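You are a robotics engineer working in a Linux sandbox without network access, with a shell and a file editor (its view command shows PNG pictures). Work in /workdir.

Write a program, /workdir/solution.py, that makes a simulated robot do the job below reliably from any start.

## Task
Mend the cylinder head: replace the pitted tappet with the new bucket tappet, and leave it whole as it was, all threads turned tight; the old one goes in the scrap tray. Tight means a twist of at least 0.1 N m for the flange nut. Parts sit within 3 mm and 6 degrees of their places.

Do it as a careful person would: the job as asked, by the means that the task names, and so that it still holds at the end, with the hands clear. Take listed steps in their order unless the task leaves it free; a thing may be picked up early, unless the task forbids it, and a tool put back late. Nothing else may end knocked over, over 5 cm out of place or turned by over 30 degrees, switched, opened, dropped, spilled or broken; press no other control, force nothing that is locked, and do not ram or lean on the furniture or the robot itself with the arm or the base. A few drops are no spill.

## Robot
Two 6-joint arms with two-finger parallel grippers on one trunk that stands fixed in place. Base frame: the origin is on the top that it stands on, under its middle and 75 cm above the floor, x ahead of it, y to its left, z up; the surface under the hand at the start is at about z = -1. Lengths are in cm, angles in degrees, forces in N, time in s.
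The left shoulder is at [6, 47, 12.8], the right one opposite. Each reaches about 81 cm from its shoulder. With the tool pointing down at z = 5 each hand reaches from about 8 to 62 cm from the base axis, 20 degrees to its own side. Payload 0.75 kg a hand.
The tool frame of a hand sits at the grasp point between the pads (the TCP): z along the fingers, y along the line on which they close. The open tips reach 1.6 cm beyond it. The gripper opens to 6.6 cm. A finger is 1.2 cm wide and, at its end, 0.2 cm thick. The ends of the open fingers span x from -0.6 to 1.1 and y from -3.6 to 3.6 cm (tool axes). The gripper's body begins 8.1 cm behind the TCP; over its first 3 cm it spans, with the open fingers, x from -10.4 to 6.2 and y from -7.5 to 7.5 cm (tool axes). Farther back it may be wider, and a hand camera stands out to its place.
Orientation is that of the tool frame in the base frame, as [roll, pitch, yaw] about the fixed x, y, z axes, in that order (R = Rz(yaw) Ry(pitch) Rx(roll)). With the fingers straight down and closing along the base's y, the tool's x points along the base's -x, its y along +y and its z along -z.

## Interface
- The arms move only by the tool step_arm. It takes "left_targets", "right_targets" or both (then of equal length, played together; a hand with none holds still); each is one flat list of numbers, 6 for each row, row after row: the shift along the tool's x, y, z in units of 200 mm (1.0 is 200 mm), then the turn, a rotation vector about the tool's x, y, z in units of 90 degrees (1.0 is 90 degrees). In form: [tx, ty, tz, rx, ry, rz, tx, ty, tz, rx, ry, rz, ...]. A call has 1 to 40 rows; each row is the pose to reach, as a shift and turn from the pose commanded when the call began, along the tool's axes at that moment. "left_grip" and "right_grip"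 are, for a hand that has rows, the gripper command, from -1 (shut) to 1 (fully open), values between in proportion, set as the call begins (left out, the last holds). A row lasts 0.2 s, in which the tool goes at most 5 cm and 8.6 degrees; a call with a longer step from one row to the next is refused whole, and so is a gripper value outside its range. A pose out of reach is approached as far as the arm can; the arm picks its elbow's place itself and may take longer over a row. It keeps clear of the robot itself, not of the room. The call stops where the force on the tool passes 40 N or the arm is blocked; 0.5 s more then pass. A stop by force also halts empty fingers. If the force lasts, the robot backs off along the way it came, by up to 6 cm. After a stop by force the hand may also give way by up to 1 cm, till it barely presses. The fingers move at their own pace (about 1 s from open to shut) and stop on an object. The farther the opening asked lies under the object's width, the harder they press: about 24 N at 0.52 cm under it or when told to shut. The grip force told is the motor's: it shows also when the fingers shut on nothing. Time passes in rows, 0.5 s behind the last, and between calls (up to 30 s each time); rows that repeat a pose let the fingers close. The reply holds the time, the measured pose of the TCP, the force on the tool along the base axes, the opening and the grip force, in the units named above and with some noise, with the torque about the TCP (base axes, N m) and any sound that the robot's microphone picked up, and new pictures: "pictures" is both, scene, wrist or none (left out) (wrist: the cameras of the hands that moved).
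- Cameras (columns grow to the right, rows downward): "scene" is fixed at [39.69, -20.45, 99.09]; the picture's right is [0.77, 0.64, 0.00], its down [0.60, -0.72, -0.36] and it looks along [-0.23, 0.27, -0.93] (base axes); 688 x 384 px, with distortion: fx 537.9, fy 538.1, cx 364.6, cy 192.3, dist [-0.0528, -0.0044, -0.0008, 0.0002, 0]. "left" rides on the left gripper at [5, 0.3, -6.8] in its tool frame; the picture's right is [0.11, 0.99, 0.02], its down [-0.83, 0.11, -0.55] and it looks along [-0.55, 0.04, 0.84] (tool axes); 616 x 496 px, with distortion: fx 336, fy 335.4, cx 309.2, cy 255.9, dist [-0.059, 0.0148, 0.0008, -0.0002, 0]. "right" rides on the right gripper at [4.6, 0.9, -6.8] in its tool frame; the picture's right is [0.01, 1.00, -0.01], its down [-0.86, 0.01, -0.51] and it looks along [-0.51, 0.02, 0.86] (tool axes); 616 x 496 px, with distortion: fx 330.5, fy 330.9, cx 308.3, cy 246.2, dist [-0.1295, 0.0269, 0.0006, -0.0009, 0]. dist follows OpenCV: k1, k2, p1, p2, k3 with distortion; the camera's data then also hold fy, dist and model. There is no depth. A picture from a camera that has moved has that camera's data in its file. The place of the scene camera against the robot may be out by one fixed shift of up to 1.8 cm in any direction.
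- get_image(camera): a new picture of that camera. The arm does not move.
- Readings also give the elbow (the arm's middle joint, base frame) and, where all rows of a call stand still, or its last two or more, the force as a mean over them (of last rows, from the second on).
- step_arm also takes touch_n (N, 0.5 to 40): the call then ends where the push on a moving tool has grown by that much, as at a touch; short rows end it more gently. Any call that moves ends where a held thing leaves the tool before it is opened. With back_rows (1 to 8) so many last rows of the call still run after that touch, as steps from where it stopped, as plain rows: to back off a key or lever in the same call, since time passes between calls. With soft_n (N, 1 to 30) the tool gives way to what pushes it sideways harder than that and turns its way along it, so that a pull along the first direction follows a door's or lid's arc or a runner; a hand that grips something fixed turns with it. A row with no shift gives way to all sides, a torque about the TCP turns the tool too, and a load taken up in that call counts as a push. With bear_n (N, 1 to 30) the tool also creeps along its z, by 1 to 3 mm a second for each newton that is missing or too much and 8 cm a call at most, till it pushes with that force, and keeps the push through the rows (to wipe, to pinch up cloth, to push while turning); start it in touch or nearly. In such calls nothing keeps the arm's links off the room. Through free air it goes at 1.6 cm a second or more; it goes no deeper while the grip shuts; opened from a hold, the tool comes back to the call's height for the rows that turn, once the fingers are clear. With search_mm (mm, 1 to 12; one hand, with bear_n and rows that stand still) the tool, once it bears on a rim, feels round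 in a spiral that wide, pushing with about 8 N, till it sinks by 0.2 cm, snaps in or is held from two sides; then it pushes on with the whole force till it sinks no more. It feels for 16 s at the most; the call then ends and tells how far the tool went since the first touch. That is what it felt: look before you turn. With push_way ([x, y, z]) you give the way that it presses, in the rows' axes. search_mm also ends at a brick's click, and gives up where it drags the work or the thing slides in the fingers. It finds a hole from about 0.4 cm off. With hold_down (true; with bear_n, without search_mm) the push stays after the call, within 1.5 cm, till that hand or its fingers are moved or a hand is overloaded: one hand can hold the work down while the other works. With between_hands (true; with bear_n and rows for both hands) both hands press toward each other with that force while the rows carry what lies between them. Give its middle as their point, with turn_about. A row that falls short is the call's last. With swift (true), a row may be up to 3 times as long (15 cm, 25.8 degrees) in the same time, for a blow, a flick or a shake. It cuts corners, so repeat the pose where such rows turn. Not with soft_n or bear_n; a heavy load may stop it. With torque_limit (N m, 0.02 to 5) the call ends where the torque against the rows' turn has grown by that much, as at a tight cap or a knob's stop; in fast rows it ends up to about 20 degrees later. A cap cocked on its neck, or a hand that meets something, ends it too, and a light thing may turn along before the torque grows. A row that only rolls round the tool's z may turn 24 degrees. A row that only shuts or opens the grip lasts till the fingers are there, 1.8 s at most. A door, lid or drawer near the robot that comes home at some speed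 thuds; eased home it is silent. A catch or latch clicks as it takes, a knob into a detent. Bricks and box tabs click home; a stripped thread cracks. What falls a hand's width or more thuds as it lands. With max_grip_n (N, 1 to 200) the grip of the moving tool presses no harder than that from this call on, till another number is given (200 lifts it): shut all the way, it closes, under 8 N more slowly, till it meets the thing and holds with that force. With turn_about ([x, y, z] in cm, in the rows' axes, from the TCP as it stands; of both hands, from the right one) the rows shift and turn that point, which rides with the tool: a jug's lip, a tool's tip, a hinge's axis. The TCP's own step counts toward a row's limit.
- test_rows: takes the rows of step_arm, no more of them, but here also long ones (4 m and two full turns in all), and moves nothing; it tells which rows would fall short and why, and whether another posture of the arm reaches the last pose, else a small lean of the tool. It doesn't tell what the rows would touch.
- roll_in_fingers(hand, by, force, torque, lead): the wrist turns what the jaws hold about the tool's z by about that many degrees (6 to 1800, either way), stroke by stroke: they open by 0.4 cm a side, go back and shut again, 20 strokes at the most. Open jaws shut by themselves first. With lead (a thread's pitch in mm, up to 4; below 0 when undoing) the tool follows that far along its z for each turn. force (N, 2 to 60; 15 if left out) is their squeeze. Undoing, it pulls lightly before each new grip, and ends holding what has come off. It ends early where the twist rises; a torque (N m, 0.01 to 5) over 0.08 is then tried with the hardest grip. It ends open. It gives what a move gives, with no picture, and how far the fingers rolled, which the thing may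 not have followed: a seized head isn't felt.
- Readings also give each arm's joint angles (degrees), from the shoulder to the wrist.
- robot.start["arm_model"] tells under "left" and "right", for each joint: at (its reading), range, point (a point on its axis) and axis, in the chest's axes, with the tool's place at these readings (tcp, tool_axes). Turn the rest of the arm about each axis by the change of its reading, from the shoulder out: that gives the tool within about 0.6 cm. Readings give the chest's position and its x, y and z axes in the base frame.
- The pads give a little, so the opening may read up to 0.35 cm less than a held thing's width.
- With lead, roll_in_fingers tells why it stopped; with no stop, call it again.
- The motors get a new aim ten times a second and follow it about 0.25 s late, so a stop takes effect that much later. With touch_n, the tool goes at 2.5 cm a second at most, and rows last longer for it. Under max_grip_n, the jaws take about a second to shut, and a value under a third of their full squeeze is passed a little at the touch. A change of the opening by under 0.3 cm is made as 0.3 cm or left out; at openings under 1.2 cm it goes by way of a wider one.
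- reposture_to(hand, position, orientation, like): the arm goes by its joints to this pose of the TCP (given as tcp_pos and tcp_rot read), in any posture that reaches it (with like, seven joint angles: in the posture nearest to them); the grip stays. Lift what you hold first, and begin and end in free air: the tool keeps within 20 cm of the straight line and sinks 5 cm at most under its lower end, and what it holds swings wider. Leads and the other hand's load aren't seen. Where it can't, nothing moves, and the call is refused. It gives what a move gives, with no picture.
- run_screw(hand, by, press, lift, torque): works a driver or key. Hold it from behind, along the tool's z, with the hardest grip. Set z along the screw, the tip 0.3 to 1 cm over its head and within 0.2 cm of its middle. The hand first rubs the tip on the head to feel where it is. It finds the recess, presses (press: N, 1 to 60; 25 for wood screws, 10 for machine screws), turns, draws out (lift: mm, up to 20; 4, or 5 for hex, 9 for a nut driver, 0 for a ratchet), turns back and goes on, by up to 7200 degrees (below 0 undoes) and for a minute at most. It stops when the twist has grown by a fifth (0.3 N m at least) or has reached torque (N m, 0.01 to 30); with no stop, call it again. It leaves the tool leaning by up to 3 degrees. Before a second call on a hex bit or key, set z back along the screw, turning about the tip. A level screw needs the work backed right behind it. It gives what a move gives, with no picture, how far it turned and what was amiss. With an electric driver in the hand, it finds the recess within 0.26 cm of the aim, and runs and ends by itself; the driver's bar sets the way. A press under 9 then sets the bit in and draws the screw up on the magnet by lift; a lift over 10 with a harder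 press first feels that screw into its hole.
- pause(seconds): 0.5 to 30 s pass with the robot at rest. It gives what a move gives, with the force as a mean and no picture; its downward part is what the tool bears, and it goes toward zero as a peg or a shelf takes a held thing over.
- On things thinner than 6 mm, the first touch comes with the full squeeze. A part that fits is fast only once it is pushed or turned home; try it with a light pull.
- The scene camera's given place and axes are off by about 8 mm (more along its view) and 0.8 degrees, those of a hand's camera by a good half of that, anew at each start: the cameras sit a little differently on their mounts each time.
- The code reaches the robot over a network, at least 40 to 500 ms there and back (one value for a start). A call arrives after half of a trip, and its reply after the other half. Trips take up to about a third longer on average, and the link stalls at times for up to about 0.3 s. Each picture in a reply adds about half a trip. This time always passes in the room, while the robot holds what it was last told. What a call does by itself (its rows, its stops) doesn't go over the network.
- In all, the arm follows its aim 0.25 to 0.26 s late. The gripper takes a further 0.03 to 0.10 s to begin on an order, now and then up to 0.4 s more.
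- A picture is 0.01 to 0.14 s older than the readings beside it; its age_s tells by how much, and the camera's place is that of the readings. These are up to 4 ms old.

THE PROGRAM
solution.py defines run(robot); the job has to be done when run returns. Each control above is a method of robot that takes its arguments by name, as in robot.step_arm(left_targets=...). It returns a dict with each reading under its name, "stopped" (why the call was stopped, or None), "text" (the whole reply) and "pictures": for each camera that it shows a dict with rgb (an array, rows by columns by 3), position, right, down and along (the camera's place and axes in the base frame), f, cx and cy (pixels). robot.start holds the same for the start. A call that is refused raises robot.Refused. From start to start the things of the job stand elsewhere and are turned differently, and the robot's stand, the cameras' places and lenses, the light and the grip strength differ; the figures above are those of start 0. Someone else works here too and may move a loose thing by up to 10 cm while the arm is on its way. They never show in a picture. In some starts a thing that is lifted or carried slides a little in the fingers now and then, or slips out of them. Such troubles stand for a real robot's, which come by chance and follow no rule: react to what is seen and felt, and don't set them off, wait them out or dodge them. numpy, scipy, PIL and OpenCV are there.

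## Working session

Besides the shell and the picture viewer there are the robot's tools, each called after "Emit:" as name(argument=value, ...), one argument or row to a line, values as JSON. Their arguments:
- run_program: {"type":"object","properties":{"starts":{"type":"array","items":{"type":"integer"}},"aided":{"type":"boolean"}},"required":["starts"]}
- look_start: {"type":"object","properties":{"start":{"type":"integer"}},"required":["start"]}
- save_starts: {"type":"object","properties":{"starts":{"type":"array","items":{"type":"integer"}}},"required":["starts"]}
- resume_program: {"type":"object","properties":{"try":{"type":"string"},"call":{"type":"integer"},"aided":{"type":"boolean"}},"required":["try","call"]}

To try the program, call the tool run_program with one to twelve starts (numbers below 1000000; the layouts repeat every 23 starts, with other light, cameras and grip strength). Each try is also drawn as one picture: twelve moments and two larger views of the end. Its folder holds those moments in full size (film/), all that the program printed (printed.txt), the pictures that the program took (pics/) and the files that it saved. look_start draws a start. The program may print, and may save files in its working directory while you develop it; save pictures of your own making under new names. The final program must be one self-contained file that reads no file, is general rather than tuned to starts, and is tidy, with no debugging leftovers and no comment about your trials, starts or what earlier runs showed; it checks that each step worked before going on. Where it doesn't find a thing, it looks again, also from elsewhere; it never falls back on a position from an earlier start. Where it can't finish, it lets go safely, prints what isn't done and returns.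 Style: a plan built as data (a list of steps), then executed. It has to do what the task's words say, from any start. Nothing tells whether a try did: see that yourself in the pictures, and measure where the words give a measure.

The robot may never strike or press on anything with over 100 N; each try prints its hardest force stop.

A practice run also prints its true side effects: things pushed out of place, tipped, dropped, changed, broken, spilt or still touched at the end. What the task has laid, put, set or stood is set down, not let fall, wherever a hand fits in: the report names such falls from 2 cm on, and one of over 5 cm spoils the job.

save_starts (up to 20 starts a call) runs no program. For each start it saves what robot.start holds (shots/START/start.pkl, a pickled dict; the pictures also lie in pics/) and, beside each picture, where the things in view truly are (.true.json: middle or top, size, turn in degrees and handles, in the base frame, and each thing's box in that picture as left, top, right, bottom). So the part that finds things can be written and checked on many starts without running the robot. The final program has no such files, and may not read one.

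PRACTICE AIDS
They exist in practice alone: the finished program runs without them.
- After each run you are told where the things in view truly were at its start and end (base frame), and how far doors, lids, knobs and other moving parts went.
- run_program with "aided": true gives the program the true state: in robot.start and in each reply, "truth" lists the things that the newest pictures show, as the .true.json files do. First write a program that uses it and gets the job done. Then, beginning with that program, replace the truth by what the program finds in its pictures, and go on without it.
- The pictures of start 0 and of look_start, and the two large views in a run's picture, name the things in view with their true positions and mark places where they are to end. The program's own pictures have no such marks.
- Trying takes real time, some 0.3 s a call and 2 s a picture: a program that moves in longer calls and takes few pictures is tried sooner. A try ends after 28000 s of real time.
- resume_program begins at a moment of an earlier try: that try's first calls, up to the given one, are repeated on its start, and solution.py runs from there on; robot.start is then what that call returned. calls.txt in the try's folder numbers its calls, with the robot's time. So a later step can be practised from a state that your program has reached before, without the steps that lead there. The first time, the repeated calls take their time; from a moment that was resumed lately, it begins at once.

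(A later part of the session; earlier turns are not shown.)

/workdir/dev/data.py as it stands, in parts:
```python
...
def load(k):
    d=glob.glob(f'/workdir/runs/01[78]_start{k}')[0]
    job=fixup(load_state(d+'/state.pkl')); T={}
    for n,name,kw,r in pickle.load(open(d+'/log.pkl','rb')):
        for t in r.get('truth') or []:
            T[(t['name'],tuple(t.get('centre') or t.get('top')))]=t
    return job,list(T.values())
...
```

```bash
cd /workdir && cat src/80_steps.py
```

```text
# ---------------------------------------------------------------------------------------------------- the repair

PITCH, STROKE = 0.125, 120
FREE_RISE = 0.73
TIGHT = 0.16
NUTS = [f"nut {number}" for number in (1, 2, 3, 4)]
CAPS = ["first bearing cap", "second bearing cap"]


class Repair(Hands):
    """The steps of the repair. Each can be tried again from wherever it broke off."""

    def __init__(self, robot):
        super().__init__(robot)
        self.main = self.helper = self.tray = None
        self.scrapped = False

    def add_part(self, name, kind, *place):
        self.parts[name] = Part(name, kind, self.head.size, frame(self.head.at(*place), self.head.axes))
        return self.parts[name]

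    def flange_seen(self, head):
        flange = Shape(head.size).prism(1.86 * circle(24)[:, ::-1] - [15.77, 0, 0], [1.25, 0, 0], 0.3)
        pose, steps = frame(head.at(0, 0, AXIS_HEIGHT), head.axes), [-0.2, 0, 0.2]
        return sum(edge_scores(view, view.edge_maps(2), flange, pose, grid(steps, steps, [0]).reshape(-1, 3)).max() ** 2
                   for view in self.views)

    def survey(self):
        self.views, self.calibration = [], None
        for arm in self.arms:
            self.calibrate(arm)
        self.head = max((Head(self.head.position, self.head.yaw - half, self.head.size) for half in (0, 180)),
                        key=self.flange_seen)
        self.main, self.helper = sorted(self.arms, key=lambda arm: norm(arm.base - self.head.position))
        self.bench = Bench(self.head, self.views)
        self.tray = self.bench.find_tray(self.views)
        for name, place in zip(NUTS, product(BEARINGS, (-STUD_SPAN, STUD_SPAN))):
            nut = self.add_part(name, NUT, *place, NUT_TOP)
            nut.home_hold = nut.holds([0])[0][0]
        for name, bearing_x in zip(CAPS, BEARINGS):
            self.add_part(name, CAP, bearing_x, 0, CAP_TOP)
        self.add_part("camshaft", SHAFT, 0, 0, AXIS_HEIGHT)
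        trace_survey(self)

    def lay_ready(self, name):
        """Find the new tappet and see to it that the main arm can take it."""
        new = self.parts.get(name)
        if new is None:
            new = self.add_part(name, TAPPET, 0, 0, TAPPET_TOP)
            new.state = LOST
            self.confirm(new, self.candidates(self.views, new, [15, 0], [35, 48])[:4])
        if new.state == LOST:
            self.find(new)
        if new.state == HELD or self.main.chain.strain(new.pose @ new.holds([0])[0]).min() > 0.4:
            self.park(self.take_anyhow(new, self.arms), self.main)

    def gauge(self, arm, nut):
        """See how high a nut sits on its stud and how it is turned; None if it is not there."""
        view = self.look(arm)
        pose = best_match(view, nut.shape, [nut.home @ frame(axes=turn("z", yaw)) for yaw in range(0, 60, 10)],
                          np.arange(-0.1, 1.1, 0.1)[:, None] * UP)
        pose, score = fit_shape(view, nut.shape, pose, [0.02, 0.02, 0.5, 0.5, 0.5, 10])
        trace_part("  gauge", self, view, nut, pose, "score", score)
        if score < 0.4:
            return None
        nut.pose = frame([*nut.home[:2, 3], pose[2, 3]], turn("z", yaw_of(pose)))
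        return float(np.clip(pose[2, 3] - nut.home[2, 3], 0, FREE_RISE * nut.size))

    @staticmethod
    def on_nut(nut, rise, yaw):
        return frame(nut.home[:3, 3] + (rise + TIP - NUT.depth) * UP, down(yaw))

    def stroke_start(self, flats, way):
        """The tool's yaw on a nut's flats from which a stroke stays clear of the wrist's limit and of the mast."""
        middle = -10 * self.main.sign - way * STROKE / 2
        return middle + wrap(flats - middle, 60)

    def engage(self, nut, way):
        """Bring the open fingers down beside a nut's flats; gives its rise."""
        arm = self.main
        self.travel(arm, self.on_nut(nut, 2.6, self.stroke_start(self.head.yaw + 90, way)), NUT.opening, True)
        rise = self.gauge(arm, nut)
        if rise is None:
            raise Trouble(f"{nut.name} is not seen on its stud")
        yaw = self.stroke_start(yaw_of(nut.pose), way)
        arm.settle(self.on_nut(nut, rise + 1.4, yaw), 0.12, 0.3)
        arm.move(self.on_nut(nut, rise, yaw), 0.4)
        return rise, yaw

    def stroke(self, nut, rise, yaw, degrees, pace, **options):
        """Open, go back to the flats at that yaw, grip and turn."""
        arm = self.main
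        if abs(yaw - arm.yaw) > 3 or arm.opening < 2:
            arm.spin(yaw - arm.yaw, grip=NUT.opening)
        arm.settle(self.on_nut(nut, rise, yaw), 0.22, 0.2, 3)
        lead = np.clip(rise + PITCH * degrees / 360, 0, FREE_RISE * nut.size) - rise
        reply = arm.spin(degrees, lead, pace, grip=0, **options)
        trace("  stroke", arm.position - self.on_nut(nut, rise + lead, yaw)[:3, 3], "rise", rise + lead, "turned", arm.yaw - yaw, "open", arm.opening, "T", arm.reading("torque")[2], reply["stopped"] or "")
        return rise + lead, reply

    def unscrew(self, name):
        nut, arm = self.parts[name], self.main
        if nut.state != FITTED:
            return
        rise, yaw = self.engage(nut, 1)
        for count in range(26):
            rise, _ = self.stroke(nut, rise, yaw, STROKE, 8 if count == 0 else 23.9)
            if rise < FREE_RISE * nut.size - 0.01:
                continue
            if arm.opening < 0.8:
                raise Trouble(f"the fingers have lost {name}")
            held = arm.pose
            arm.move(shifted(held, 0.8 * UP), 0.3, pressing=True)
            trace("  lift test", arm.position[2] - held[2, 3])
            if arm.position[2] - held[2, 3] > 0.35:
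                arm.move(shifted(held, 1.6 * UP), 0.4, look=True)
                if arm.position[2] - held[2, 3] > 1.0 and arm.opening > 0.8:
                    nut.pose = arm.pose @ inv(held) @ frame(nut.home[:3, 3] + rise * UP, turn("z", yaw_of(held)))
                    self.note_load(arm, nut)
                    return
            arm.move(held)
        raise Trouble(f"{name} does not come off")

    def lift_off(self, name):
        if self.parts[name].state == FITTED:
            self.take_out(self.main, self.parts[name])

    def put_aside(self, name):
        part = self.parts[name]
        if part.state != LOOSE:
            self.park(self.take_anyhow(part, self.arms), self.main)
        if part.state != LOOSE:
            raise Trouble(f"the {name} does not stand where it was put")

    def hold_aside(self, name):
        """The helping hand lifts the camshaft out and keeps it, unturned, low over its own side of the bench."""
        shaft, arm = self.parts[name], self.helper
        if shaft.state == FITTED:
            self.take_out(arm, shaft)
        if shaft.state != HELD:
            return
        places = grid(np.arange(0, 45, 3), arm.sign * np.arange(27, 52, 3), [3, 5, 8, 14]).reshape(-1, 3)
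        poses = np.array([frame(place + self.head.bench * UP, turn("z", yaw)) for place in places for yaw in range(0, 360, 20)])
        ends = np.abs(poses[:, 1, 3]) - 15 * np.abs(poses[:, 1, 0])
        extra = 0.02 * (poses[:, 2, 3] - self.head.bench) + 0.002 * np.abs(poses[:, 1, 3]) + 0.03 * np.maximum(0, 18 - ends)
        cost, index = self.cheapest(arm, poses @ inv(arm.in_hand), arm.opening, extra, margin=1.0)
        trace(" aside", poses[index][:3, 3], yaw_of(poses[index]), cost)
        self.travel(arm, poses[index] @ inv(arm.in_hand), look=True)
        self.check_hold(arm)

    def spot_pitted(self, name):
        """The pitted tappet is the one with a rusty top."""
        rust, views = np.zeros(len(SEATS)), []
        for along in (-4, 4, 0, -8, 8):
            view = self.look_at(self.main, self.head.at(along, 0, TAPPET_TOP), 20)
            if view is None:
                continue
            views.append(view)
            pixels = view.project(self.head.at(np.array([1.15 * circle(16) + [seat, 0, TAPPET_TOP] for seat in SEATS])))
            warmth = view.sample(pixels, np.ascontiguousarray(self.bench.tints(view).real)) * view.shows(pixels)
            rust = np.maximum(rust, np.percentile(warmth, 60, axis=1))
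            trace("  rust", rust)
            if len(views) > 1 and rust.max() > np.sort(rust)[-2] + 0.12:
                self.add_part(name, TAPPET, SEATS[rust.argmax()], 0, TAPPET_TOP)
                return
        raise Trouble("no tappet looks pitted")

    def tray_pose(self, arm):
        poses = np.array([frame(self.tray + arm.load.height * UP + shift, turn("z", yaw))
                          for shift in np.r_[np.zeros((1, 3)), 1.2 * circle(6)] for yaw in range(0, 360, 15)])
        extra = 0.05 * norm((poses[:, :3, 3] - self.tray) * FLAT, axis=1)
        cost, index = self.cheapest(arm, poses @ inv(arm.in_hand), TAPPET.opening, extra)
        trace(" tray_pose", arm.side, self.tray, cost)
        return poses[index] if cost < 1.1 else None

    def into_tray(self, arm):
        """Stand the held tappet in the tray if the tray is in reach and still in its place."""
        for _ in range(3):
            pose = None if self.tray is None else self.tray_pose(arm)
            if pose is None:
                return False
            self.travel(arm, shifted(pose @ inv(arm.in_hand), 9 * UP), look=True)
            before, self.tray = self.tray, self.bench.find_tray([self.look(arm)])
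            trace("  tray", before, self.tray)
            if self.tray is not None and norm(self.tray - before) < 1.5:
                self.check_hold(arm)
                self.set_down(arm, pose)
                self.scrapped = True
                return True
        return False

    def clear_away(self, name):
        old = self.parts[name]
        if old.state != LOOSE and not self.scrapped:
            arm = self.take_anyhow(old, self.arms)
            if not self.into_tray(arm):
                self.park(arm, self.nearest_arm(old.position if self.tray is None else self.tray))

    def nearest_arm(self, point):
        return min(self.arms, key=lambda arm: norm(arm.base - point))

    def scrap(self, name):
        old = self.parts[name]
        for _ in range(3):
            if self.scrapped:
                return
            if self.tray is None:
                raise Trouble("the scrap tray was not found")
            arm = self.nearest_arm(self.tray)
            holds, leans = old.holds(self.LEANS)
            arm = self.holder(old) or self.fetch(old, [arm], holds, 0.008 * np.abs(leans)) or self.take_anyhow(old, self.arms)
            if not self.into_tray(arm):
                self.park(arm, arm if self.tray is None else self.nearest_arm(self.tray))
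        raise Trouble(f"the {name} did not get into the tray")

    def check_seated(self, arm, part):
        view = self.look(arm)
        steps = np.arange(-0.3, 0.31, 0.15)
        pose = best_match(view, part.shape, [part.home], grid(steps, steps, [0, 0.2, 0.4]).reshape(-1, 3))
        pose, score = fit_shape(view, part.shape, pose, [0.1, 0.1, 0.3, 1, 1, 1])
        trace_part("  seated", self, view, part, pose, "score", score)
        part.pose, part.state = part.home, FITTED

    def fit_tappet(self, name, old_name):
        new, old = self.parts[name], self.parts[old_name]
        new.home, new.home_hold = old.home, old.home_hold
        self.take_for_fitting(self.main, new)
        seat = self.head.local(new.home[:3, 3])[0]
        gap = min((seat - bearing_x for bearing_x in BEARINGS), key=abs)
        self.seat(self.main, 0.3 * np.sign(gap) * self.head.axes[:, 0])
        self.check_seated(self.main, new)

    def put_back(self, name):
        part = self.parts[name]
        arm = self.helper if part.kind is SHAFT else self.main
        if arm.load:
            arm.stay(look=True)
            self.check_hold(arm)
        self.take_for_fitting(arm, part)
        self.seat(arm)
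        self.check_seated(arm, part)

    def screw_on(self, name):
        nut, arm = self.parts[name], self.main
        if nut.state == FITTED:
            rise, yaw = self.engage(nut, -1)
        else:
            self.take_for_fitting(arm, nut)
            rise, yaw = FREE_RISE * nut.size, self.stroke_start(self.head.yaw + 90, -1)
            self.hover(arm, 0.08, yaw)
            self.press(arm, shifted(self.home_goal(arm, yaw), (rise + 0.25) * UP), 0.15)
            arm.load, nut.state = None, FITTED
            arm.spin(-STROKE, -0.03, 12)
        for count in range(26):
            if count % 6 == 3:
                arm.spin(yaw - arm.yaw, grip=NUT.opening, look=True)
                self.gauge(arm, nut)
            rise, reply = self.stroke(nut, rise, yaw, -STROKE, 23.9 if rise > 0.2 else 8, torque_limit=TIGHT)
            if "torque" in (reply["stopped"] or ""):
                break
        arm.move(arm.pose, grip=NUT.opening)
        arm.move(shifted(arm.pose, 2.6 * UP), 1.0, look=True)
        self.gauge(arm, nut)

    def withdraw(self):
        if self.busy:
            self.travel(self.busy, self.home(self.busy), look=True)


@dataclass(frozen=True)
class Step:
    title: str
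    action: object
    names: tuple = ()

    def __str__(self):
        return self.title.format(*self.names)


def for_each(names, *steps):
    return [Step(title, action, (name,)) for name in names for title, action in steps]


PLAN = [
    Step("look over the bench", Repair.survey),
    Step("lay the {} ready", Repair.lay_ready, ("new tappet",)),
    *for_each(NUTS, ("unscrew {}", Repair.unscrew), ("put {} aside", Repair.put_aside)),
    *for_each(CAPS, ("lift off the {}", Repair.lift_off), ("put the {} aside", Repair.put_aside)),
    Step("lift out the {}", Repair.hold_aside, ("camshaft",)),
    Step("find the {}", Repair.spot_pitted, ("pitted tappet",)),
    Step("pull out the {}", Repair.lift_off, ("pitted tappet",)),
    Step("clear the {} away", Repair.clear_away, ("pitted tappet",)),
    Step("fit the {} in place of the {}", Repair.fit_tappet, ("new tappet", "pitted tappet")),
    *for_each(["camshaft"] + CAPS, ("put the {} back", Repair.put_back)),
    *for_each(NUTS, ("screw {} on", Repair.screw_on)),
    Step("put the {} in the scrap tray", Repair.scrap, ("pitted tappet",)),
    Step("take the hands clear", Repair.withdraw),
]


def perform(repair, step, tries=4):
    for _ in range(tries):
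        try:
            trace("STEP", step)
            return step.action(repair, *step.names)
        except Trouble as trouble:
            trace("TROUBLE", trouble)
            last = trouble
    raise last


def run(robot):
    repair = Repair(robot)
    trace_job(repair)
    for index, step in enumerate(PLAN):
        try:
            perform(repair, step)
        except Trouble as trouble:
            print(f"Stopped: {trouble}. Not done: {'; '.join(map(str, PLAN[index:index + 1]))}.")
            return
    print("The head is mended.")
```

```bash
cd /workdir && grep -v " look \|route" runs/020_start0/trace.txt | sed 's/  */ /g' | cut -c1-190 | awk -F'[][]' '($2>=500 && $2<=580) || $2>=700' | head -120
```

```text
[500] gauge nut 3 home [ 0.08 -0.04 0.75] tilt 0.3 ERR [-0.07 -0.03 -0.14] 1 ttilt 0 score 0.76
[503] stroke [0. 0.17 0.16] rise 0.55 turned -119.11 open 1.17 T 0.06 
[506] stroke [-0.04 0.23 -0.01] rise 0.51 turned -118.72 open 1.17 T 0.02 
[508] stroke [-0.07 0.22 -0.14] rise 0.47 turned -119.73 open 1.17 T 0.01 
[510] stroke [-0.12 0.31 -0.09] rise 0.43 turned -119.74 open 1.17 T 0.07 
[512] stroke [-0.13 0.31 0. ] rise 0.38 turned -120.13 open 1.17 T 0.08 
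[514] stroke [-0.08 0.23 -0.08] rise 0.34 turned -120.34 open 1.17 T 0.03 
[515] gauge nut 3 home [ 0.07 -0.05 0.49] tilt 0.5 ERR [-0.06 -0.04 -0.18] 2 ttilt 0 score 0.73
[516] stroke [-0.07 0.3 -0.13] rise 0.3 turned -119.75 open 1.17 T 0.03 
[518] stroke [-0.08 0.34 -0.11] rise 0.26 turned -119.75 open 1.17 T 0.03 
[520] stroke [-0.08 0.28 -0.07] rise 0.22 turned -120.25 open 1.17 T 0.03 
[522] stroke [-0.05 0.29 -0.06] rise 0.18 turned -120.05 open 1.17 T 0.05 
[524] stroke [-0.01 0.22 -0.04] rise 0.13 turned -120.55 open 1.17 T 0.03 
[526] stroke [-0.08 0.32 -0. ] rise 0.09 turned -119.46 open 1.17 T 0.1 
[527] gauge nut 3 home [ 0.07 -0.05 0.26] tilt 0.4 ERR [-0.07 -0.04 -0.15] 1 ttilt 0 score 0.71
[528] stroke [-0.03 0.21 0.07] rise 0.05 turned -120.26 open 1.17 T 0.04 
[530] stroke [-0.03 0.23 0. ] rise 0.01 turned -119.46 open 1.19 T 0.16 
[532] stroke [-1.03 -0.03 0.06] rise 0.0 turned -58.44 open 0.0 T -0.03 stopped in row 9 (right hand): the held thing left the tool; the commanded pose is now the measured one
[537] stroke [2.19 1.01 0.14] rise 0.0 turned -120.15 open 0.0 T 0.01 
[542] stroke [2.07 0.83 0.13] rise 0.0 turned -121.95 open 0.0 T 0.02 
[547] stroke [1.87 0.85 0.4 ] rise 0.0 turned -122.25 open 0.0 T 0.0 
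[548] gauge nut 3 home [-0.01 -0.04 0.38] tilt 1.3 ERR [-0.02 -0.09 -0.37] -5 ttilt 0 score 0.5
[552] stroke [1.96 0.9 0.34] rise 0.0 turned -122.13 open 0.0 T 0.0 
[556] stroke [-0.9 0.06 0.17] rise 0.0 turned -64.87 open 0.0 T -0.01 stopped in row 10 (right hand): the held thing left the tool; the commanded pose is now the measured one
[561] stroke [-1.18 -0.11 -0.49] rise 0.0 turned -51.41 open 0.0 T 0.01 stopped in row 8 (right hand): the held thing left the tool; the commanded pose is now the measured one
[564] stroke [ 0.11 0.08 -0.06] rise 0.0 turned -4.33 open 1.19 T -0.04 stopped in row 4 (right hand): the torque grew by the amount asked; the commanded pose is now the measured one
[566] gauge nut 3 home [-0. -0. -0.05] tilt 0.2 ERR [ 0.02 -0.04 0.06] 0 ttilt 0 score 0.73
[566] STEP screw nut 4 on
[566] fetch nut 4 right cost 0.0 yaw 122.45 -1.0
[567] sight nut 4 at [ -0.05 -27.03 -0.43] tilt 0.0 ERR [-0.05 0.08 -0.02] 0 ttilt 0 score 0.83 moved [-0.03 -0.02 0.04]
[568] sight nut 4 at [ -0.02 -27.05 -0.42] tilt 0.0 ERR [-0.02 0.06 -0.03] -1 ttilt 0 score 0.81 moved [ 0.03 -0.02 0.01]
[577] hold nut 4 at [ -0.01 -26.95 -0.47] tilt 0.7 ERR [-0.1 0. 0.02] -1 ttilt 0 score 0.62 slid [-0.08 -0.01 0.05] [ 0.77 -0.01 -0.03]
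[579] hold nut 4 home [0.03 0.03 1.77] tilt 1.6 ERR [ 0.02 0.01 -0.06] 0 ttilt 1 score 0.66 slid [ 0.03 0.01 -0.05] [ 0.57 0.67 -0.12]
[580] hold nut 4 home [-0.03 0.04 0.94] tilt 0.7 ERR [-0.03 0.03 0.07] -1 ttilt 1 score 0.62 slid [-0. -0. 0.] [ 0.47 -0.58 0.31]
[700] hold pitted tappet at [26.14 -1.09 -0.12] tilt 1.4 ERR [ 0.06 -0.06 0.37] ttilt 0 score 0.74 slid [-0.02 0.02 0.02] [ 0.16 1.38 -0.05]
[701] tray_pose left [11.25 18. -0.61] 0.28
[702] tray [11.25 18. -0.61] [ 9. 18.5 -0.61]
[702] tray_pose left [ 9. 18.5 -0.61] 0.29
[703] tray [ 9. 18.5 -0.61] [ 6.4 19.2 -0.61]
[703] tray_pose left [ 6.4 19.2 -0.61] 0.27
[704] tray [ 6.4 19.2 -0.61] [ 8.83 18.67 -0.61]
[704] free_place pitted tappet [26. -3. 1.47] cost 0.05
[705] still_bare 14 0
[705] hold pitted tappet at [25.34 -3.13 6.63] tilt 2.1 ERR [ 0.13 -0.01 0.32] ttilt 1 score 0.82 slid [ 0.09 0.01 -0.05] [ 0.59 -2.11 -0.4 ]
[707] press [ 0.01 -0.03 -0.28] [ 3.2 -9.1 10.3] None
[708] press [-0.01 -0.12 0.12] [-8.5 16.3 5.9] None
[710] sight pitted tappet at [26.05 -3.19 -0.09] tilt 0.0 ERR [ 0.07 -0. 0.34] ttilt 0 score 0.83 moved [ 0.06 -0.06 0.01]
[710] fetch pitted tappet left cost 0.0 yaw 69.08 -1.0
[711] sight pitted tappet at [26.03 -3.03 -0.07] tilt 0.0 ERR [-0.22 0.11 0.33] ttilt 0 score 0.85 moved [-0.03 0.16 0.01]
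[712] sight pitted tappet at [26.02 -3.08 -0.01] tilt 0.0 ERR [-0.16 0.1 0.27] ttilt 0 score 0.86 moved [-0.01 -0.06 0.06]
[716] hold pitted tappet at [26.06 -3.03 -0.08] tilt 1.3 ERR [-0.22 0.08 0.34] ttilt 0 score 0.8 slid [-0.06 -0.04 0.07] [-1.17 -0.18 0.22]
[717] tray_pose left [ 8.83 18.67 -0.61] 0.28
[719] tray [ 8.83 18.67 -0.61] [11.83 17.83 -0.61]
[719] tray_pose left [11.83 17.83 -0.61] 0.27
[721] tray [11.83 17.83 -0.61] [ 8.5 18.5 -0.61]
[721] tray_pose left [ 8.5 18.5 -0.61] 0.28
[723] tray [ 8.5 18.5 -0.61] [11.5 18. -0.61]
[723] free_place pitted tappet [26. -1. 1.47] cost 0.07
[724] still_bare 14 0
[724] hold pitted tappet at [25.84 -1.1 6.68] tilt 3.2 ERR [ 0.02 -0.06 0.38] ttilt 2 score 0.81 slid [-0.12 0.04 0.09] [ 1.01 2.4 -0.07]
[726] press [-0.07 0.12 -0.39] [ 6.8 -13.2 8.8] None
[727] press [-0.07 0.1 0.06] [-6.6 13.6 5.1] None
[729] sight pitted tappet at [25.99 -0.94 -0.18] tilt 0.0 ERR [-0.02 -0.09 0.43] ttilt 0 score 0.81 moved [ 0.06 -0.03 -0.02]
[729] fetch pitted tappet left cost 0.0 yaw 67.25 -1.0
[731] sight pitted tappet at [26.07 -0.78 -0.12] tilt 0.0 ERR [-0.17 0.08 0.37] ttilt 0 score 0.86 moved [0.08 0.15 0.06]
[732] sight pitted tappet at [26.06 -0.75 -0.11] tilt 0.0 ERR [-0.19 0.1 0.37] ttilt 0 score 0.83 moved [-0.01 0.03 0. ]
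[736] hold pitted tappet at [26.14 -0.73 -0.13] tilt 2.2 ERR [-0.23 0.09 0.38] ttilt 0 score 0.79 slid [-0.11 -0.01 0.01] [-0.32 2.19 0.07]
[737] tray_pose left [11.5 18. -0.61] 0.28
[738] tray [11.5 18. -0.61] [ 8.5 18.5 -0.61]
[738] tray_pose left [ 8.5 18.5 -0.61] 0.28
[739] tray [ 8.5 18.5 -0.61] [ 6.25 19. -0.61]
[739] tray_pose left [ 6.25 19. -0.61] 0.27
[741] tray [ 6.25 19. -0.61] [ 9.25 18.25 -0.61]
[741] free_place pitted tappet [26. -1. 1.47] cost 0.07
[743] still_bare 14 0
[743] hold pitted tappet at [25.89 -0.95 7.07] tilt 0.5 ERR [-0.3 0.07 0.39] ttilt 2 score 0.79 slid [-0.03 0.01 0.03] [ 0.06 0.45 -0.15]
[745] press [ 0.05 -0.07 -0.34] [-1.2 2.2 5.1] None
[746] press [ 0.17 -0.14 0.03] [ 6.4 -12.9 12.1] None
[748] sight pitted tappet at [26.15 -1.17 -0.19] tilt 0.0 ERR [-0.26 0.1 0.46] ttilt 0 score 0.85 moved [-0.02 -0.03 -0. ]
[748] TROUBLE the pitted tappet did not get into the tray
[748] STEP put the pitted tappet in the scrap tray
[748] fetch pitted tappet left cost 0.0 yaw -122.33 -1.0
[750] sight pitted tappet at [26.12 -1.4 -0.21] tilt 0.0 ERR [ 0.03 -0.08 0.46] ttilt 0 score 0.81 moved [-0.03 -0.23 -0.02]
[751] sight pitted tappet at [26.06 -1.39 -0.21] tilt 0.0 ERR [-0.02 -0.13 0.46] ttilt 0 score 0.79 moved [-0.06 0.01 0. ]
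[756] hold pitted tappet at [26.02 -1.29 -0.14] tilt 1.8 ERR [-0.06 -0.22 0.4 ] ttilt 0 score 0.74 slid [-0.03 0. -0.07] [-0.57 1.75 -0.07]
[757] tray_pose left [ 9.25 18.25 -0.61] 0.29
[758] tray [ 9.25 18.25 -0.61] [ 6.75 19. -0.61]
[758] tray_pose left [ 6.75 19. -0.61] 0.28
[759] tray [ 6.75 19. -0.61] [ 9.25 18.25 -0.61]
[759] tray_pose left [ 9.25 18.25 -0.61] 0.29
[760] tray [ 9.25 18.25 -0.61] [ 6.4 19.2 -0.61]
[760] free_place pitted tappet [26. -3. 1.47] cost 0.06
[761] still_bare 13 0
[761] hold pitted tappet at [26.07 -2.97 6.71] tilt 1.1 ERR [0.03 0.15 0.34] ttilt 1 score 0.8 slid [-0. 0. 0.05] [ 0.34 0.19 -0.33]
[763] press [-0.01 0.16 -0.33] [ 1.1 -2.2 3.9] None
[764] press [-0.09 0.09 0.1 ] [-6.6 14.7 5.3] None
[766] sight pitted tappet at [25.93 -2.92 -0.09] tilt 0.0 ERR [0.09 0.14 0.34] ttilt 0 score 0.86 moved [ 0.02 -0.01 0.03]
[766] fetch pitted tappet left cost 0.0 yaw 75.58 -1.0
[767] sight pitted tappet at [25.88 -2.83 -0.05] tilt 0.0 ERR [-0.24 0.03 0.31] ttilt 0 score 0.87 moved [-0.05 0.1 0.04]
[768] sight pitted tappet at [25.9 -2.81 -0.08] tilt 0.0 ERR [-0.26 0.02 0.33] ttilt 0 score 0.84 moved [ 0.02 0.01 -0.02]
[776] hold pitted tappet at [25.89 -2.79 -0.09] tilt 1.6 ERR [-0.28 0.01 0.34] ttilt 0 score 0.77 slid [-0.05 -0.03 0.01] [-1.04 1.33 -0.1 ]
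[777] tray_pose left [ 6.4 19.2 -0.61] 0.27
[779] tray [ 6.4 19.2 -0.61] [ 9.5 18. -0.61]
[779] tray_pose left [ 9.5 18. -0.61] 0.29
[780] tray [ 9.5 18. -0.61] [12.33 17.33 -0.61]
[780] tray_pose left [12.33 17.33 -0.61] 0.26
[782] tray [12.33 17.33 -0.61] [ 8.5 18.5 -0.61]
[782] free_place pitted tappet [26. -3. 1.47] cost 0.05
[783] still_bare 13 0
[783] hold pitted tappet at [26.15 -3.05 6.93] tilt 0.9 ERR [-0.32 0.07 0.33] ttilt 2 score 0.79 slid [-0.06 0.04 0.05] [ 0.74 1.15 -0.24]
[785] press [-0.02 0.02 -0.32] [-8.2 18.9 1.5] None
[786] press [ 0.04 -0.01 0.02] [ 6.3 -11.1 11.3] None
[788] sight pitted tappet at [26. -3.1 -0.09] tilt 0.0 ERR [-0.24 0.09 0.36] ttilt 0 score 0.85 moved [-0.04 -0.09 0.1 ]
[788] fetch pitted tappet left cost 0.0 yaw 69.16 -1.0
[789] sight pitted tappet at [26.01 -3.09 -0.08] tilt 0.0 ERR [-0.27 0.05 0.33] ttilt 0 score 0.86 moved [0. 0.01 0.01]
[790] sight pitted tappet at [25.99 -3.13 -0.04] tilt 0.0 ERR [-0.23 0.05 0.29] ttilt 0 score 0.85 moved [-0.01 -0.04 0.04]
[793] hold pitted tappet at [26.04 -3.12 -0.06] tilt 1.3 ERR [-0.22 0.11 0.32] ttilt 0 score 0.76 slid [-0.04 -0.04 0.03] [-1.36 0.49 0.16]
[794] tray_pose left [ 8.5 18.5 -0.61] 0.29
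[796] tray [ 8.5 18.5 -0.61] [11.5 18. -0.61]
[796] tray_pose left [11.5 18. -0.61] 0.28
```

```bash
cd /workdir && awk '$1>=527 && $1<=545' runs/020_start0/raw.txt | cut -c1-260; python3 - <<'E'
import pickle
L=pickle.load(open('/workdir/runs/020_start0/log.pkl','rb'))
seen={}
for l in L:
    for t in l[3].get('truth') or []:
        if t['name'] not in seen: seen[t['name']]=t; print(l[0],t)
E
```

```text
527 step_arm right {'right_grip': -0.24, 'pictures': 'wrist'} 1365.9 [14.13, -0.14, 14.31] [-179.0, 0.9, -121.0] [0.2, 6.9, -1.2] [0.31, 0.04, -0.01] 2.46 0.0 None ['stops so far: 2, the hardest at 50 N']
528 step_arm right {'torque_limit': 0.16, 'right_grip': -1.0} 1370.2 [14.09, 0.09, 14.35] [178.3, 0.0, 120.4] [2.7, 15.8, 0.4] [-0.31, -0.04, 0.04] 1.17 23.9 None ['stops so far: 2, the hardest at 50 N']
529 step_arm right {'right_grip': -0.24} 1372.5 [14.04, -0.13, 14.26] [-179.0, 0.9, -120.7] [2.2, 7.3, -1.1] [0.4, 0.0, -0.03] 2.46 0.0 None ['stops so far: 2, the hardest at 50 N']
530 step_arm right {'torque_limit': 0.16, 'right_grip': -1.0} 1377.1 [14.09, 0.11, 14.24] [178.3, 0.0, 121.2] [1.1, 6.2, 0.3] [0.55, 0.03, 0.16] 1.19 24.0 None ['stops so far: 2, the hardest at 50 N']
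531 step_arm right {'right_grip': -0.24} 1379.2 [14.06, -0.1, 14.24] [-179.0, 1.0, -121.2] [1.4, 12.2, 0.6] [0.27, 0.02, 0.0] 2.46 0.1 None ['stops so far: 2, the hardest at 50 N']
532 step_arm right {'torque_limit': 0.16, 'right_grip': -1.0} 1382.7 [13.09, -0.17, 14.28] [179.9, 0.3, -177.8] [0.3, 2.6, 1.6] [-0.21, -0.01, -0.03] 0.0 19.2 stopped in row 9 (right hand): the held thing left the tool; the commanded pose is now the measured o
533 step_arm right {'right_grip': -0.24} 1384.7 [13.03, -0.35, 14.27] [-179.6, -0.2, -120.0] [-0.1, 0.7, 4.5] [0.3, -0.16, -0.17] 2.55 1.7 None ['stops so far: 2, the hardest at 50 N']
534 step_arm right {} 1385.8 [13.08, -0.44, 14.28] [-179.6, -0.1, -118.9] [-5.8, 3.1, 13.1] [-0.13, 0.0, -0.28] 2.46 0.1 None ['stops so far: 2, the hardest at 50 N']
535 step_arm right {} 1386.8 [13.09, -0.45, 14.28] [-179.6, 0.2, -118.8] [-12.2, -6.1, 14.9] [-0.79, 0.06, -0.42] 2.44 0.1 None ['stops so far: 2, the hardest at 50 N']
536 step_arm right {} 1387.9 [15.8, 0.84, 14.33] [-178.6, 4.3, -119.1] [-3.7, -4.0, 0.7] [-0.31, 0.05, -0.03] 2.55 1.3 None ['stops so far: 2, the hardest at 50 N']
537 step_arm right {'torque_limit': 0.16, 'right_grip': -1.0} 1392.2 [16.29, 0.93, 14.4] [175.0, -0.7, 120.6] [0.5, 1.2, 3.2] [-0.25, 0.14, 0.01] 0.0 17.1 None ['stops so far: 2, the hardest at 50 N']
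538 step_arm right {'right_grip': -0.24} 1394.9 [16.33, 0.87, 14.44] [-178.0, 4.7, -119.5] [-0.7, -3.4, 0.8] [-0.07, -0.09, -0.02] 2.51 0.1 None ['stops so far: 2, the hardest at 50 N']
539 step_arm right {} 1396.0 [16.2, 0.74, 14.44] [-178.4, 4.3, -121.6] [-0.9, -2.9, -1.8] [-0.2, -0.03, -0.09] 2.51 0.5 stopped in row 2 (right hand): the force on the tool passed its limit at 40 N (the readings are from after the stop); the commanded pose is 
540 step_arm right {} 1397.2 [16.2, 0.75, 14.44] [-178.5, 4.3, -121.5] [0.2, -3.9, -2.2] [0.0, -0.11, 0.0] 2.51 0.0 stopped in row 2 (right hand): the force on the tool passed its limit at 40 N (the readings are from after the stop); the commanded pose is now 
541 step_arm right {} 1398.4 [16.19, 0.74, 14.45] [-178.6, 4.4, -121.9] [-1.3, -7.4, -3.1] [0.06, -0.07, -0.04] 2.51 0.2 stopped in row 2 (right hand): the force on the tool passed its limit at 40 N (the readings are from after the stop); the commanded pose is
542 step_arm right {'torque_limit': 0.16, 'right_grip': -1.0} 1402.7 [16.18, 0.75, 14.39] [175.5, -0.9, 118.8] [-0.8, -5.5, -2.7] [0.23, 0.01, 0.02] 0.0 18.8 None ['stops so far: 5, the hardest at 50 N']
543 step_arm right {'right_grip': -0.24} 1405.2 [16.18, 0.89, 14.67] [-178.6, 4.7, -120.4] [2.0, 7.3, 3.5] [-0.32, -0.01, -0.02] 2.51 0.2 None ['stops so far: 5, the hardest at 50 N']
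544 step_arm right {} 1406.4 [16.03, 0.8, 14.65] [-178.8, 4.4, -120.8] [-1.5, -5.9, -3.5] [-0.01, -0.08, -0.05] 2.51 0.1 stopped in row 2 (right hand): the force on the tool passed its limit at 40 N (the readings are from after the stop); the commanded pose is
545 step_arm right {} 1407.4 [16.02, 0.8, 14.65] [-178.8, 4.4, -121.7] [14.6, 22.7, -5.7] [1.2, 0.06, -0.44] 2.53 0.9 None ['stops so far: 6, the hardest at 50 N']
1 {'name': 'bucket tappet', 'centre': [13.3, -15.1, 7.9], 'size': [2.9, 2.9, 2.5], 'yaw': 93.0, 'tilt': 0, 'foot_top_z': [6.7, 9.2]}
1 {'name': 'camshaft', 'centre': [12.9, -6.4, 10.8], 'size': [27.9, 4.0, 4.1], 'yaw': 93.0, 'tilt': 0, 'foot_top_z': [8.7, 12.9]}
1 {'name': 'cam bearing cap', 'centre': [13.0, -9.1, 11.5], 'size': [1.6, 5.8, 1.7], 'yaw': 93.0, 'tilt': 0, 'foot_top_z': [10.7, 12.4]}
1 {'name': 'flange nut', 'centre': [15.1, -9.0, 13.2], 'size': [1.6, 1.6, 1.2], 'yaw': -100.0, 'tilt': 0, 'foot_top_z': [12.6, 13.8]}
1 {'name': 'pitted tappet', 'centre': [12.7, -3.0, 7.9], 'size': [2.9, 2.9, 2.5], 'yaw': 93.0, 'tilt': 0, 'foot_top_z': [6.7, 9.2]}
1 {'name': 'scrap tray', 'top': [8.6, 18.5, -0.6], 'size': [11.2, 8.6], 'yaw': 167.0}
1 {'name': 'camshaft rest', 'centre': [24.3, -37.2, 1.1], 'size': [12.3, 6.1, 4.1], 'yaw': 73.0, 'tilt': 0, 'foot_top_z': [-1.0, 3.1]}
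1 {'name': 'red scrap tray', 'centre': [8.6, 18.5, 0.3], 'size': [12.1, 9.6, 2.5], 'yaw': -13.0, 'tilt': 0, 'foot_top_z': [-1.0, 1.5]}
5 {'name': 'cylinder head leaflet', 'centre': [-17.7, -2.9, 11.4], 'size': [39.3, 18.0, 24.8], 'yaw': 92.0, 'tilt': 0, 'foot_top_z': [-1.0, 23.8]}
```

```bash
cd /workdir && grep "stroke\|STEP\|lift test\|gauge" runs/020_start0/trace.txt | sed 's/  */ /g' | cut -c1-150 | awk -F'[][]' '($2>=380 && $2<=495) || ($2>=580 && $2<=640)' | awk '{ if ($0 ~ /rise 0\.[1-7]/) next; print}' | head -60
```

```text
[398] gauge nut 1 home [ 0. -0. 0.53] tilt 0.1 ERR [-0.04 0.03 0.08] 1 ttilt 0 score 0.8
[410] gauge nut 1 home [ 0. -0. 0.28] tilt 0.2 ERR [-0.04 0.03 0.03] 1 ttilt 0 score 0.71
[421] stroke [ 0.01 -0.13 0.17] rise 0.09 turned -120.23 open 1.17 T 0.1 
[422] gauge nut 1 home [0.01 0.04 0.02] tilt 0.1 ERR [-0.02 0.06 0.09] 2 ttilt 0 score 0.73
[423] stroke [ 0. -0.06 0.18] rise 0.05 turned -119.83 open 1.17 T 0.07 
[425] stroke [-0.05 -0.05 0.19] rise 0.01 turned -115.33 open 1.17 T -0.16 stopped in row 16 (right hand): the torque grew by the amount asked; the co
[427] gauge nut 1 home [0. 0.01 0.01] tilt 0.2 ERR [ 0.05 0.02 -0. ] -2 ttilt 0 score 0.75
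[427] STEP screw nut 2 on
[446] gauge nut 2 home [0.04 0.05 0.61] tilt 0.1 ERR [ 0.03 0.04 -0. ] 2 ttilt 0 score 0.76
[458] gauge nut 2 home [0.04 0.04 0.37] tilt 0.0 ERR [ 0.03 0.03 -0.06] 1 ttilt 0 score 0.76
[469] stroke [-0.05 0.05 0.03] rise 0.09 turned -119.95 open 1.17 T 0.02 
[470] gauge nut 2 home [0.03 0.03 0.1 ] tilt 0.1 ERR [0.03 0.02 0.01] 1 ttilt 0 score 0.73
[471] stroke [ 0.06 -0.09 0.05] rise 0.05 turned -120.07 open 1.17 T 0.09 
[473] stroke [ 0.02 -0.07 0.04] rise 0.01 turned -119.67 open 1.17 T 0.18 
[475] stroke [-0.07 -0. 0.02] rise 0.0 turned -10.59 open 1.19 T 0.01 stopped in row 4 (right hand): the torque grew by the amount asked; the commande
[477] gauge nut 2 home [ 0. -0. -0.05] tilt 0.1 ERR [ 0.03 -0.02 0.06] 0 ttilt 0 score 0.69
[477] STEP screw nut 3 on
[594] gauge nut 4 home [ 0.07 -0.01 0.48] tilt 0.2 ERR [-0.05 -0.01 0.13] 2 ttilt 0 score 0.76
[611] gauge nut 4 home [ 0.04 -0.01 0.26] tilt 0.2 ERR [-0.03 -0.02 0.05] 1 ttilt 0 score 0.77
[623] stroke [-0.03 0.09 0.07] rise 0.09 turned -119.88 open 1.17 T 0.04 
[624] gauge nut 4 home [0.01 0. 0.04] tilt 0.3 ERR [ 0.01 -0.03 0.07] 0 ttilt 0 score 0.73
[625] stroke [-0.04 0. 0.14] rise 0.05 turned -120.13 open 1.17 T 0.01 
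[627] stroke [-0.03 -0.03 0.16] rise 0.01 turned -119.32 open 1.17 T 0.12 
[629] stroke [-0.12 -0.11 0.13] rise 0.0 turned -14.41 open 1.19 T 0.01 stopped in row 4 (right hand): the torque grew by the amount asked; the comman
[631] gauge nut 4 home [ 0.01 -0. -0.06] tilt 0.1 ERR [-0. -0.03 0.07] 0 ttilt 0 score 0.72
[631] STEP put the pitted tappet in the scrap tray
```

```bash
cd /workdir && grep -v " look \|stroke" runs/020_start1/trace.txt | sed 's/  */ /g' | cut -c1-200 | awk -F'[][]' '($2>=274 && $2<=330)' | head -60; awk '($1>=282 && $1<=290) || ($1>=322 && $1<=327)' runs/020_start1/raw.txt | cut -c1-330
```

```text
[274] still_bare 42 0
[274] hold second bearing cap at [ 31.56 -42.91 7.62] tilt 1.7 ERR [-0.1 -0.03 0.04] 0 ttilt 2 score 0.77 slid [ 0.02 0. -0. ] [-0.22 -0.09 0.46]
[276] press [ 0.13 0.04 -0.05] [-1.5 -2. 24.2] None
[278] sight second bearing cap at [ 32.13 -43. 1.01] tilt 0.0 ERR [-0.11 -0.1 -0.06] 0 ttilt 0 score 0.78 moved [ 0. -0.04 0.06]
[278] STEP lift out the camshaft
[278] take_out camshaft cost 0.08 yaw -96.45 lean -5
[278] route right [ 24. -36. 28.] 0.0 cost 0.0 top 28.0 30
[279] route left [15.01 -6.2 17.54] -96.45 cost 5.47 top 28.15 29
[280] SHORT [-0.36 0.11 1.95] None
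[284] hold camshaft home [-0.03 -0.01 0.05] tilt 0.0 ERR [ 0.05 -0.04 0.02] 0 ttilt 0 score 0.68 slid [ 0.02 -0.02 -0.05] [ 0.03 0.01 -0.1 ]
[285] aside [30. 27. 3.14] 20.0 0.11
[285] route left [30.25 27.11 3.94] 19.9 cost 0.38 top 18.13 33
[286] SHORT [ 14.55 31.4 -11.27] stopped in row 7 (left hand): the force on the tool passed its limit at 40 N (the readings are from after the stop); the commanded pose is now the measured one
[287] route left [30.25 27.11 3.94] 19.9 cost 0.27 top 18.11 31
[288] hold camshaft at [28.42 26.34 2.63] tilt 4.8 ERR [ 0.24 -0.06 0.01] 0 ttilt 6 score 0.6 slid [-0.12 -0.01 0.22] [-4.28 -2.28 -0.19]
[288] STEP find the pitted tappet
[288] route right [14.75 -2.77 22.99] -160.0 cost 0.0 top 27.89 43
[290] rust [0.01 0.01 0. 0. 0. 0. ]
[290] route right [15.55 -9.47 22.99] 0.0 cost 0.0 top 22.99 44
[292] rust [0.01 0.01 0. 0.01 0.01 0.42]
[292] STEP pull out the pitted tappet
[292] take_out pitted tappet cost 0.0 yaw -51.45 lean 0
[292] route right [ 14.05 -16.58 17.54] -51.45 cost 0.0 top 22.97 18
[296] hold pitted tappet home [-0.31 -0.24 0.04] tilt 23.8 ERR [-0.1 -0.01 -0.12] ttilt 0 score 0.79 slid [ 0.39 0.05 -0.04] [ -0.21 -23.8 -0.05]
[297] STEP clear the pitted tappet away
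[297] tray_pose right [ 0.5 -25.75 0.54] 0.35
[297] route right [ 0.32 -24.9 12.55] 105.15 cost 0.18 top 21.6 42
[299] tray [ 0.5 -25.75 0.54] None
[299] free_place pitted tappet [ 22. -23. 2.67] cost 0.15
[299] route right [ 22.59 -23.64 10.15] -44.59 cost 0.17 top 22.47 47
[301] still_bare 0 0
[301] hold pitted tappet at [ 21.78 -22.91 8.07] tilt 23.1 ERR [-0.03 0.05 0.19] ttilt 24 score 0.83 slid [-0.39 -0.05 0.13] [ 0.33 22.73 0.21]
[301] route right [ 22.16 -23.17 4.59] -44.45 cost 0.02 top 12.99 13
[303] press [ 0.07 0.03 -0.16] [ 0.1 -1.5 16.9] None
[305] sight pitted tappet at [ 22.06 -23. 1.24] tilt 0.0 ERR [0.06 0.04 0.12] ttilt 0 score 0.81 moved [-0.01 -0.03 -0. ]
[305] STEP fit the new tappet in place of the pitted tappet
[305] fetch new tappet right cost 0.0 yaw 73.78 -1.0
[305] route right [ 16.64 -24.86 7.49] 73.78 cost 0.05 top 10.49 26
[306] sight new tappet at [ 16.56 -25.17 1.19] tilt 0.0 ERR [-0.06 -0.06 0.17] ttilt 0 score 0.74 moved [ 0.01 -0.02 -0.21]
[306] route right [ 16.61 -24.87 4.86] 80.59 cost 0.0 top 7.44 7
[307] sight new tappet at [ 16.57 -25.15 1.18] tilt 0.0 ERR [-0.08 -0.06 0.18] ttilt 0 score 0.75 moved [ 0. 0.02 -0.02]
[310] hold new tappet at [ 16.54 -25.13 1.22] tilt 0.5 ERR [-0.09 -0.02 0.14] ttilt 0 score 0.7 slid [ 0. 0.01 -0.05] [ 0.16 -0.49 0.01]
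[311] route right [ 14.05 -16.93 19.4 ] -51.45 cost 0.0 top 19.4 33
[312] hold new tappet home [ 0.39 -0.01 8.08] tilt 1.0 ERR [-0.01 -0.04 0.15] ttilt 1 score 0.76 slid [-0. 0. -0.] [ 0.37 -0.23 0.22]
[313] hold new tappet home [ 0.29 -0.01 1.62] tilt 0.7 ERR [-0.01 -0.02 0.21] ttilt 1 score 0.69 slid [-0. -0.01 -0. ] [-0.11 0.02 0.11]
[316] hover new tappet [ 0.02 -0.04 0.07] 0.48
[317] press [-0. -0.01 -0.42] [ 1.1 -0.3 6.5] None
[318] press [-0.01 0.01 -0.14] [ 0.6 3.3 17.8] None
[319] hold new tappet home [-0.28 -0.23 -0.06] tilt 24.7 ERR [-0.15 -0.01 -0.03] ttilt 0 score 0.79 slid [ 0.34 0.03 -0.04] [ -0.43 -24.63 -0.1 ]
[321] seated new tappet home [ 0.01 0.05 -0.34] tilt 2.6 ERR [-0.05 -0.09 0.36] ttilt 0 score 0.68
[321] STEP put the camshaft back
[322] hold camshaft at [28.55 26.47 2.43] tilt 5.7 ERR [0.08 0.02 0.13] 0 ttilt 6 score 0.65 slid [-0.16 0.03 0.16] [-0.84 -0.37 0.34]
[322] route right [ 24. -36. 28.] 0.0 cost 0.0 top 28.0 19
[323] route left [15.13 -6. 18.91] -96.69 cost 0.99 top 18.91 32
[324] hold camshaft home [ 0.07 -0.03 5.34] tilt 12.0 ERR [ 0.07 -0.01 0.03] 1 ttilt 12 score 0.7 slid [ 0.02 -0.01 -0.03] [ -5.26 -11.47 -0.19]
[324] TROUBLE the camshaft has turned in the fingers
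[324] STEP put the camshaft back
[325] hold camshaft home [ 0.08 -0.03 5.34] tilt 12.2 ERR [ 0.06 -0.01 0.03] 1 ttilt 12 score 0.7 slid [-0.01 -0. 0. ] [-0.41 0.01 -0.08]
[325] free_place camshaft [34. 35. 1.74] cost 0.19
[325] route left [34.19 34.73 9.82] -94.65 cost 1.09 top 18.38 30
282 step_arm left {} 751.5 [14.67, -7.09, 16.66] [-179.4, 7.5, 87.8] [3.7, -20.3, 5.8] [0.3, 0.08, 0.04] 4.41 0.1 None []
283 step_arm left {} 754.5 [14.78, -7.13, 13.08] [-179.7, 7.1, 87.8] [2.8, -20.1, 3.4] [0.23, 0.02, 0.0] 4.41 0.1 None []
284 step_arm left {'left_grip': -1.0, 'pictures': 'wrist'} 755.9 [14.72, -7.13, 13.07] [-179.6, 7.1, 87.8] [1.1, -9.8, -0.1] [-0.17, 0.02, 0.0] 2.13 27.8 None []
285 step_arm left {} 759.2 [14.76, -7.06, 15.43] [-179.7, 7.1, 87.7] [-1.7, 16.1, -12.6] [-0.46, 0.07, -0.04] 2.13 28.2 None []
286 step_arm left {'pictures': 'wrist'} 762.5 [15.43, -5.21, 15.47] [-177.9, 4.0, 92.8] [-5.3, 21.3, -10.5] [-0.24, -0.03, 0.01] 2.13 28.1 stopped in row 7 (left hand): the force on the tool passed its limit at 40 N (the readings are from after the stop); the commanded pose is now the measured one ['stops so far: 1, the hardest 
287 step_arm left {} 763.8 [15.52, -5.31, 16.86] [-178.3, 3.9, 92.5] [-3.0, 18.1, -13.5] [-0.49, 0.06, -0.02] 2.13 27.8 None ['stops so far: 1, the hardest at 40 N']
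288 step_arm left {'pictures': 'wrist'} 772.2 [30.53, 26.08, 3.69] [-177.6, 4.0, -155.6] [1.2, -0.5, 1.1] [0.11, 0.29, 0.0] 2.09 28.4 None ['stops so far: 1, the hardest at 40 N']
289 step_arm right {'right_grip': 1.0} 780.1 [21.74, -10.58, 27.03] [-171.5, -13.1, -29.8] [-2.8, -13.5, -5.8] [-0.3, 0.22, -0.11] 6.61 0.0 None ['stops so far: 1, the hardest at 40 N']
290 step_arm right {'right_grip': 1.0, 'pictures': 'wrist'} 783.9 [15.27, -2.71, 22.8] [179.9, -20.6, 19.1] [1.7, 16.8, 6.0] [-0.3, 0.1, -0.1] 6.61 0.1 None ['stops so far: 1, the hardest at 40 N']
322 step_arm left {'pictures': 'wrist'} 887.0 [30.52, 26.13, 3.64] [-177.7, 3.9, -155.4] [0.9, 0.1, 1.0] [0.16, 0.21, 0.04] 2.09 27.6 None ['stops so far: 1, the hardest at 40 N']
323 step_arm right {} 892.6 [24.18, -36.22, 27.89] [179.9, 0.0, 179.0] [7.1, 5.7, 4.9] [0.13, -0.29, -0.01] 4.07 0.1 None ['stops so far: 1, the hardest at 40 N']
324 step_arm left {'pictures': 'wrist'} 901.3 [14.79, -6.97, 18.61] [-175.6, 3.1, 87.7] [-2.8, 16.7, -11.0] [-0.09, 0.05, -0.02] 2.09 28.3 None ['stops so far: 1, the hardest at 40 N']
325 step_arm left {'pictures': 'wrist'} 902.8 [14.79, -6.97, 18.61] [-175.6, 3.1, 87.7] [-3.2, 16.0, -11.2] [-0.1, 0.03, -0.01] 2.09 27.5 None ['stops so far: 1, the hardest at 40 N']
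326 step_arm left {'pictures': 'wrist'} 906.4 [16.03, -5.54, 15.96] [-175.1, 0.5, 86.1] [-4.3, 19.0, -6.4] [-0.12, -0.04, -0.06] 0.0 19.2 stopped in row 6 (left hand): the force on the tool passed its limit at 40 N (the readings are from after the stop); the commanded pose is now the measured one ['stops so far: 2, the hardest a
327 step_arm left {} 909.2 [15.69, -5.93, 18.82] [-174.4, -1.1, 86.3] [-2.5, 10.9, -1.6] [-0.24, -0.13, 0.05] 0.0 19.6 None ['left hand out of reach, approached as far as the arm can: row 4 (row 4: the arm is stretched; short by 0.8 cm and 0.0 degrees)', 'stops so far: 2, the hardest at 40 N']
```

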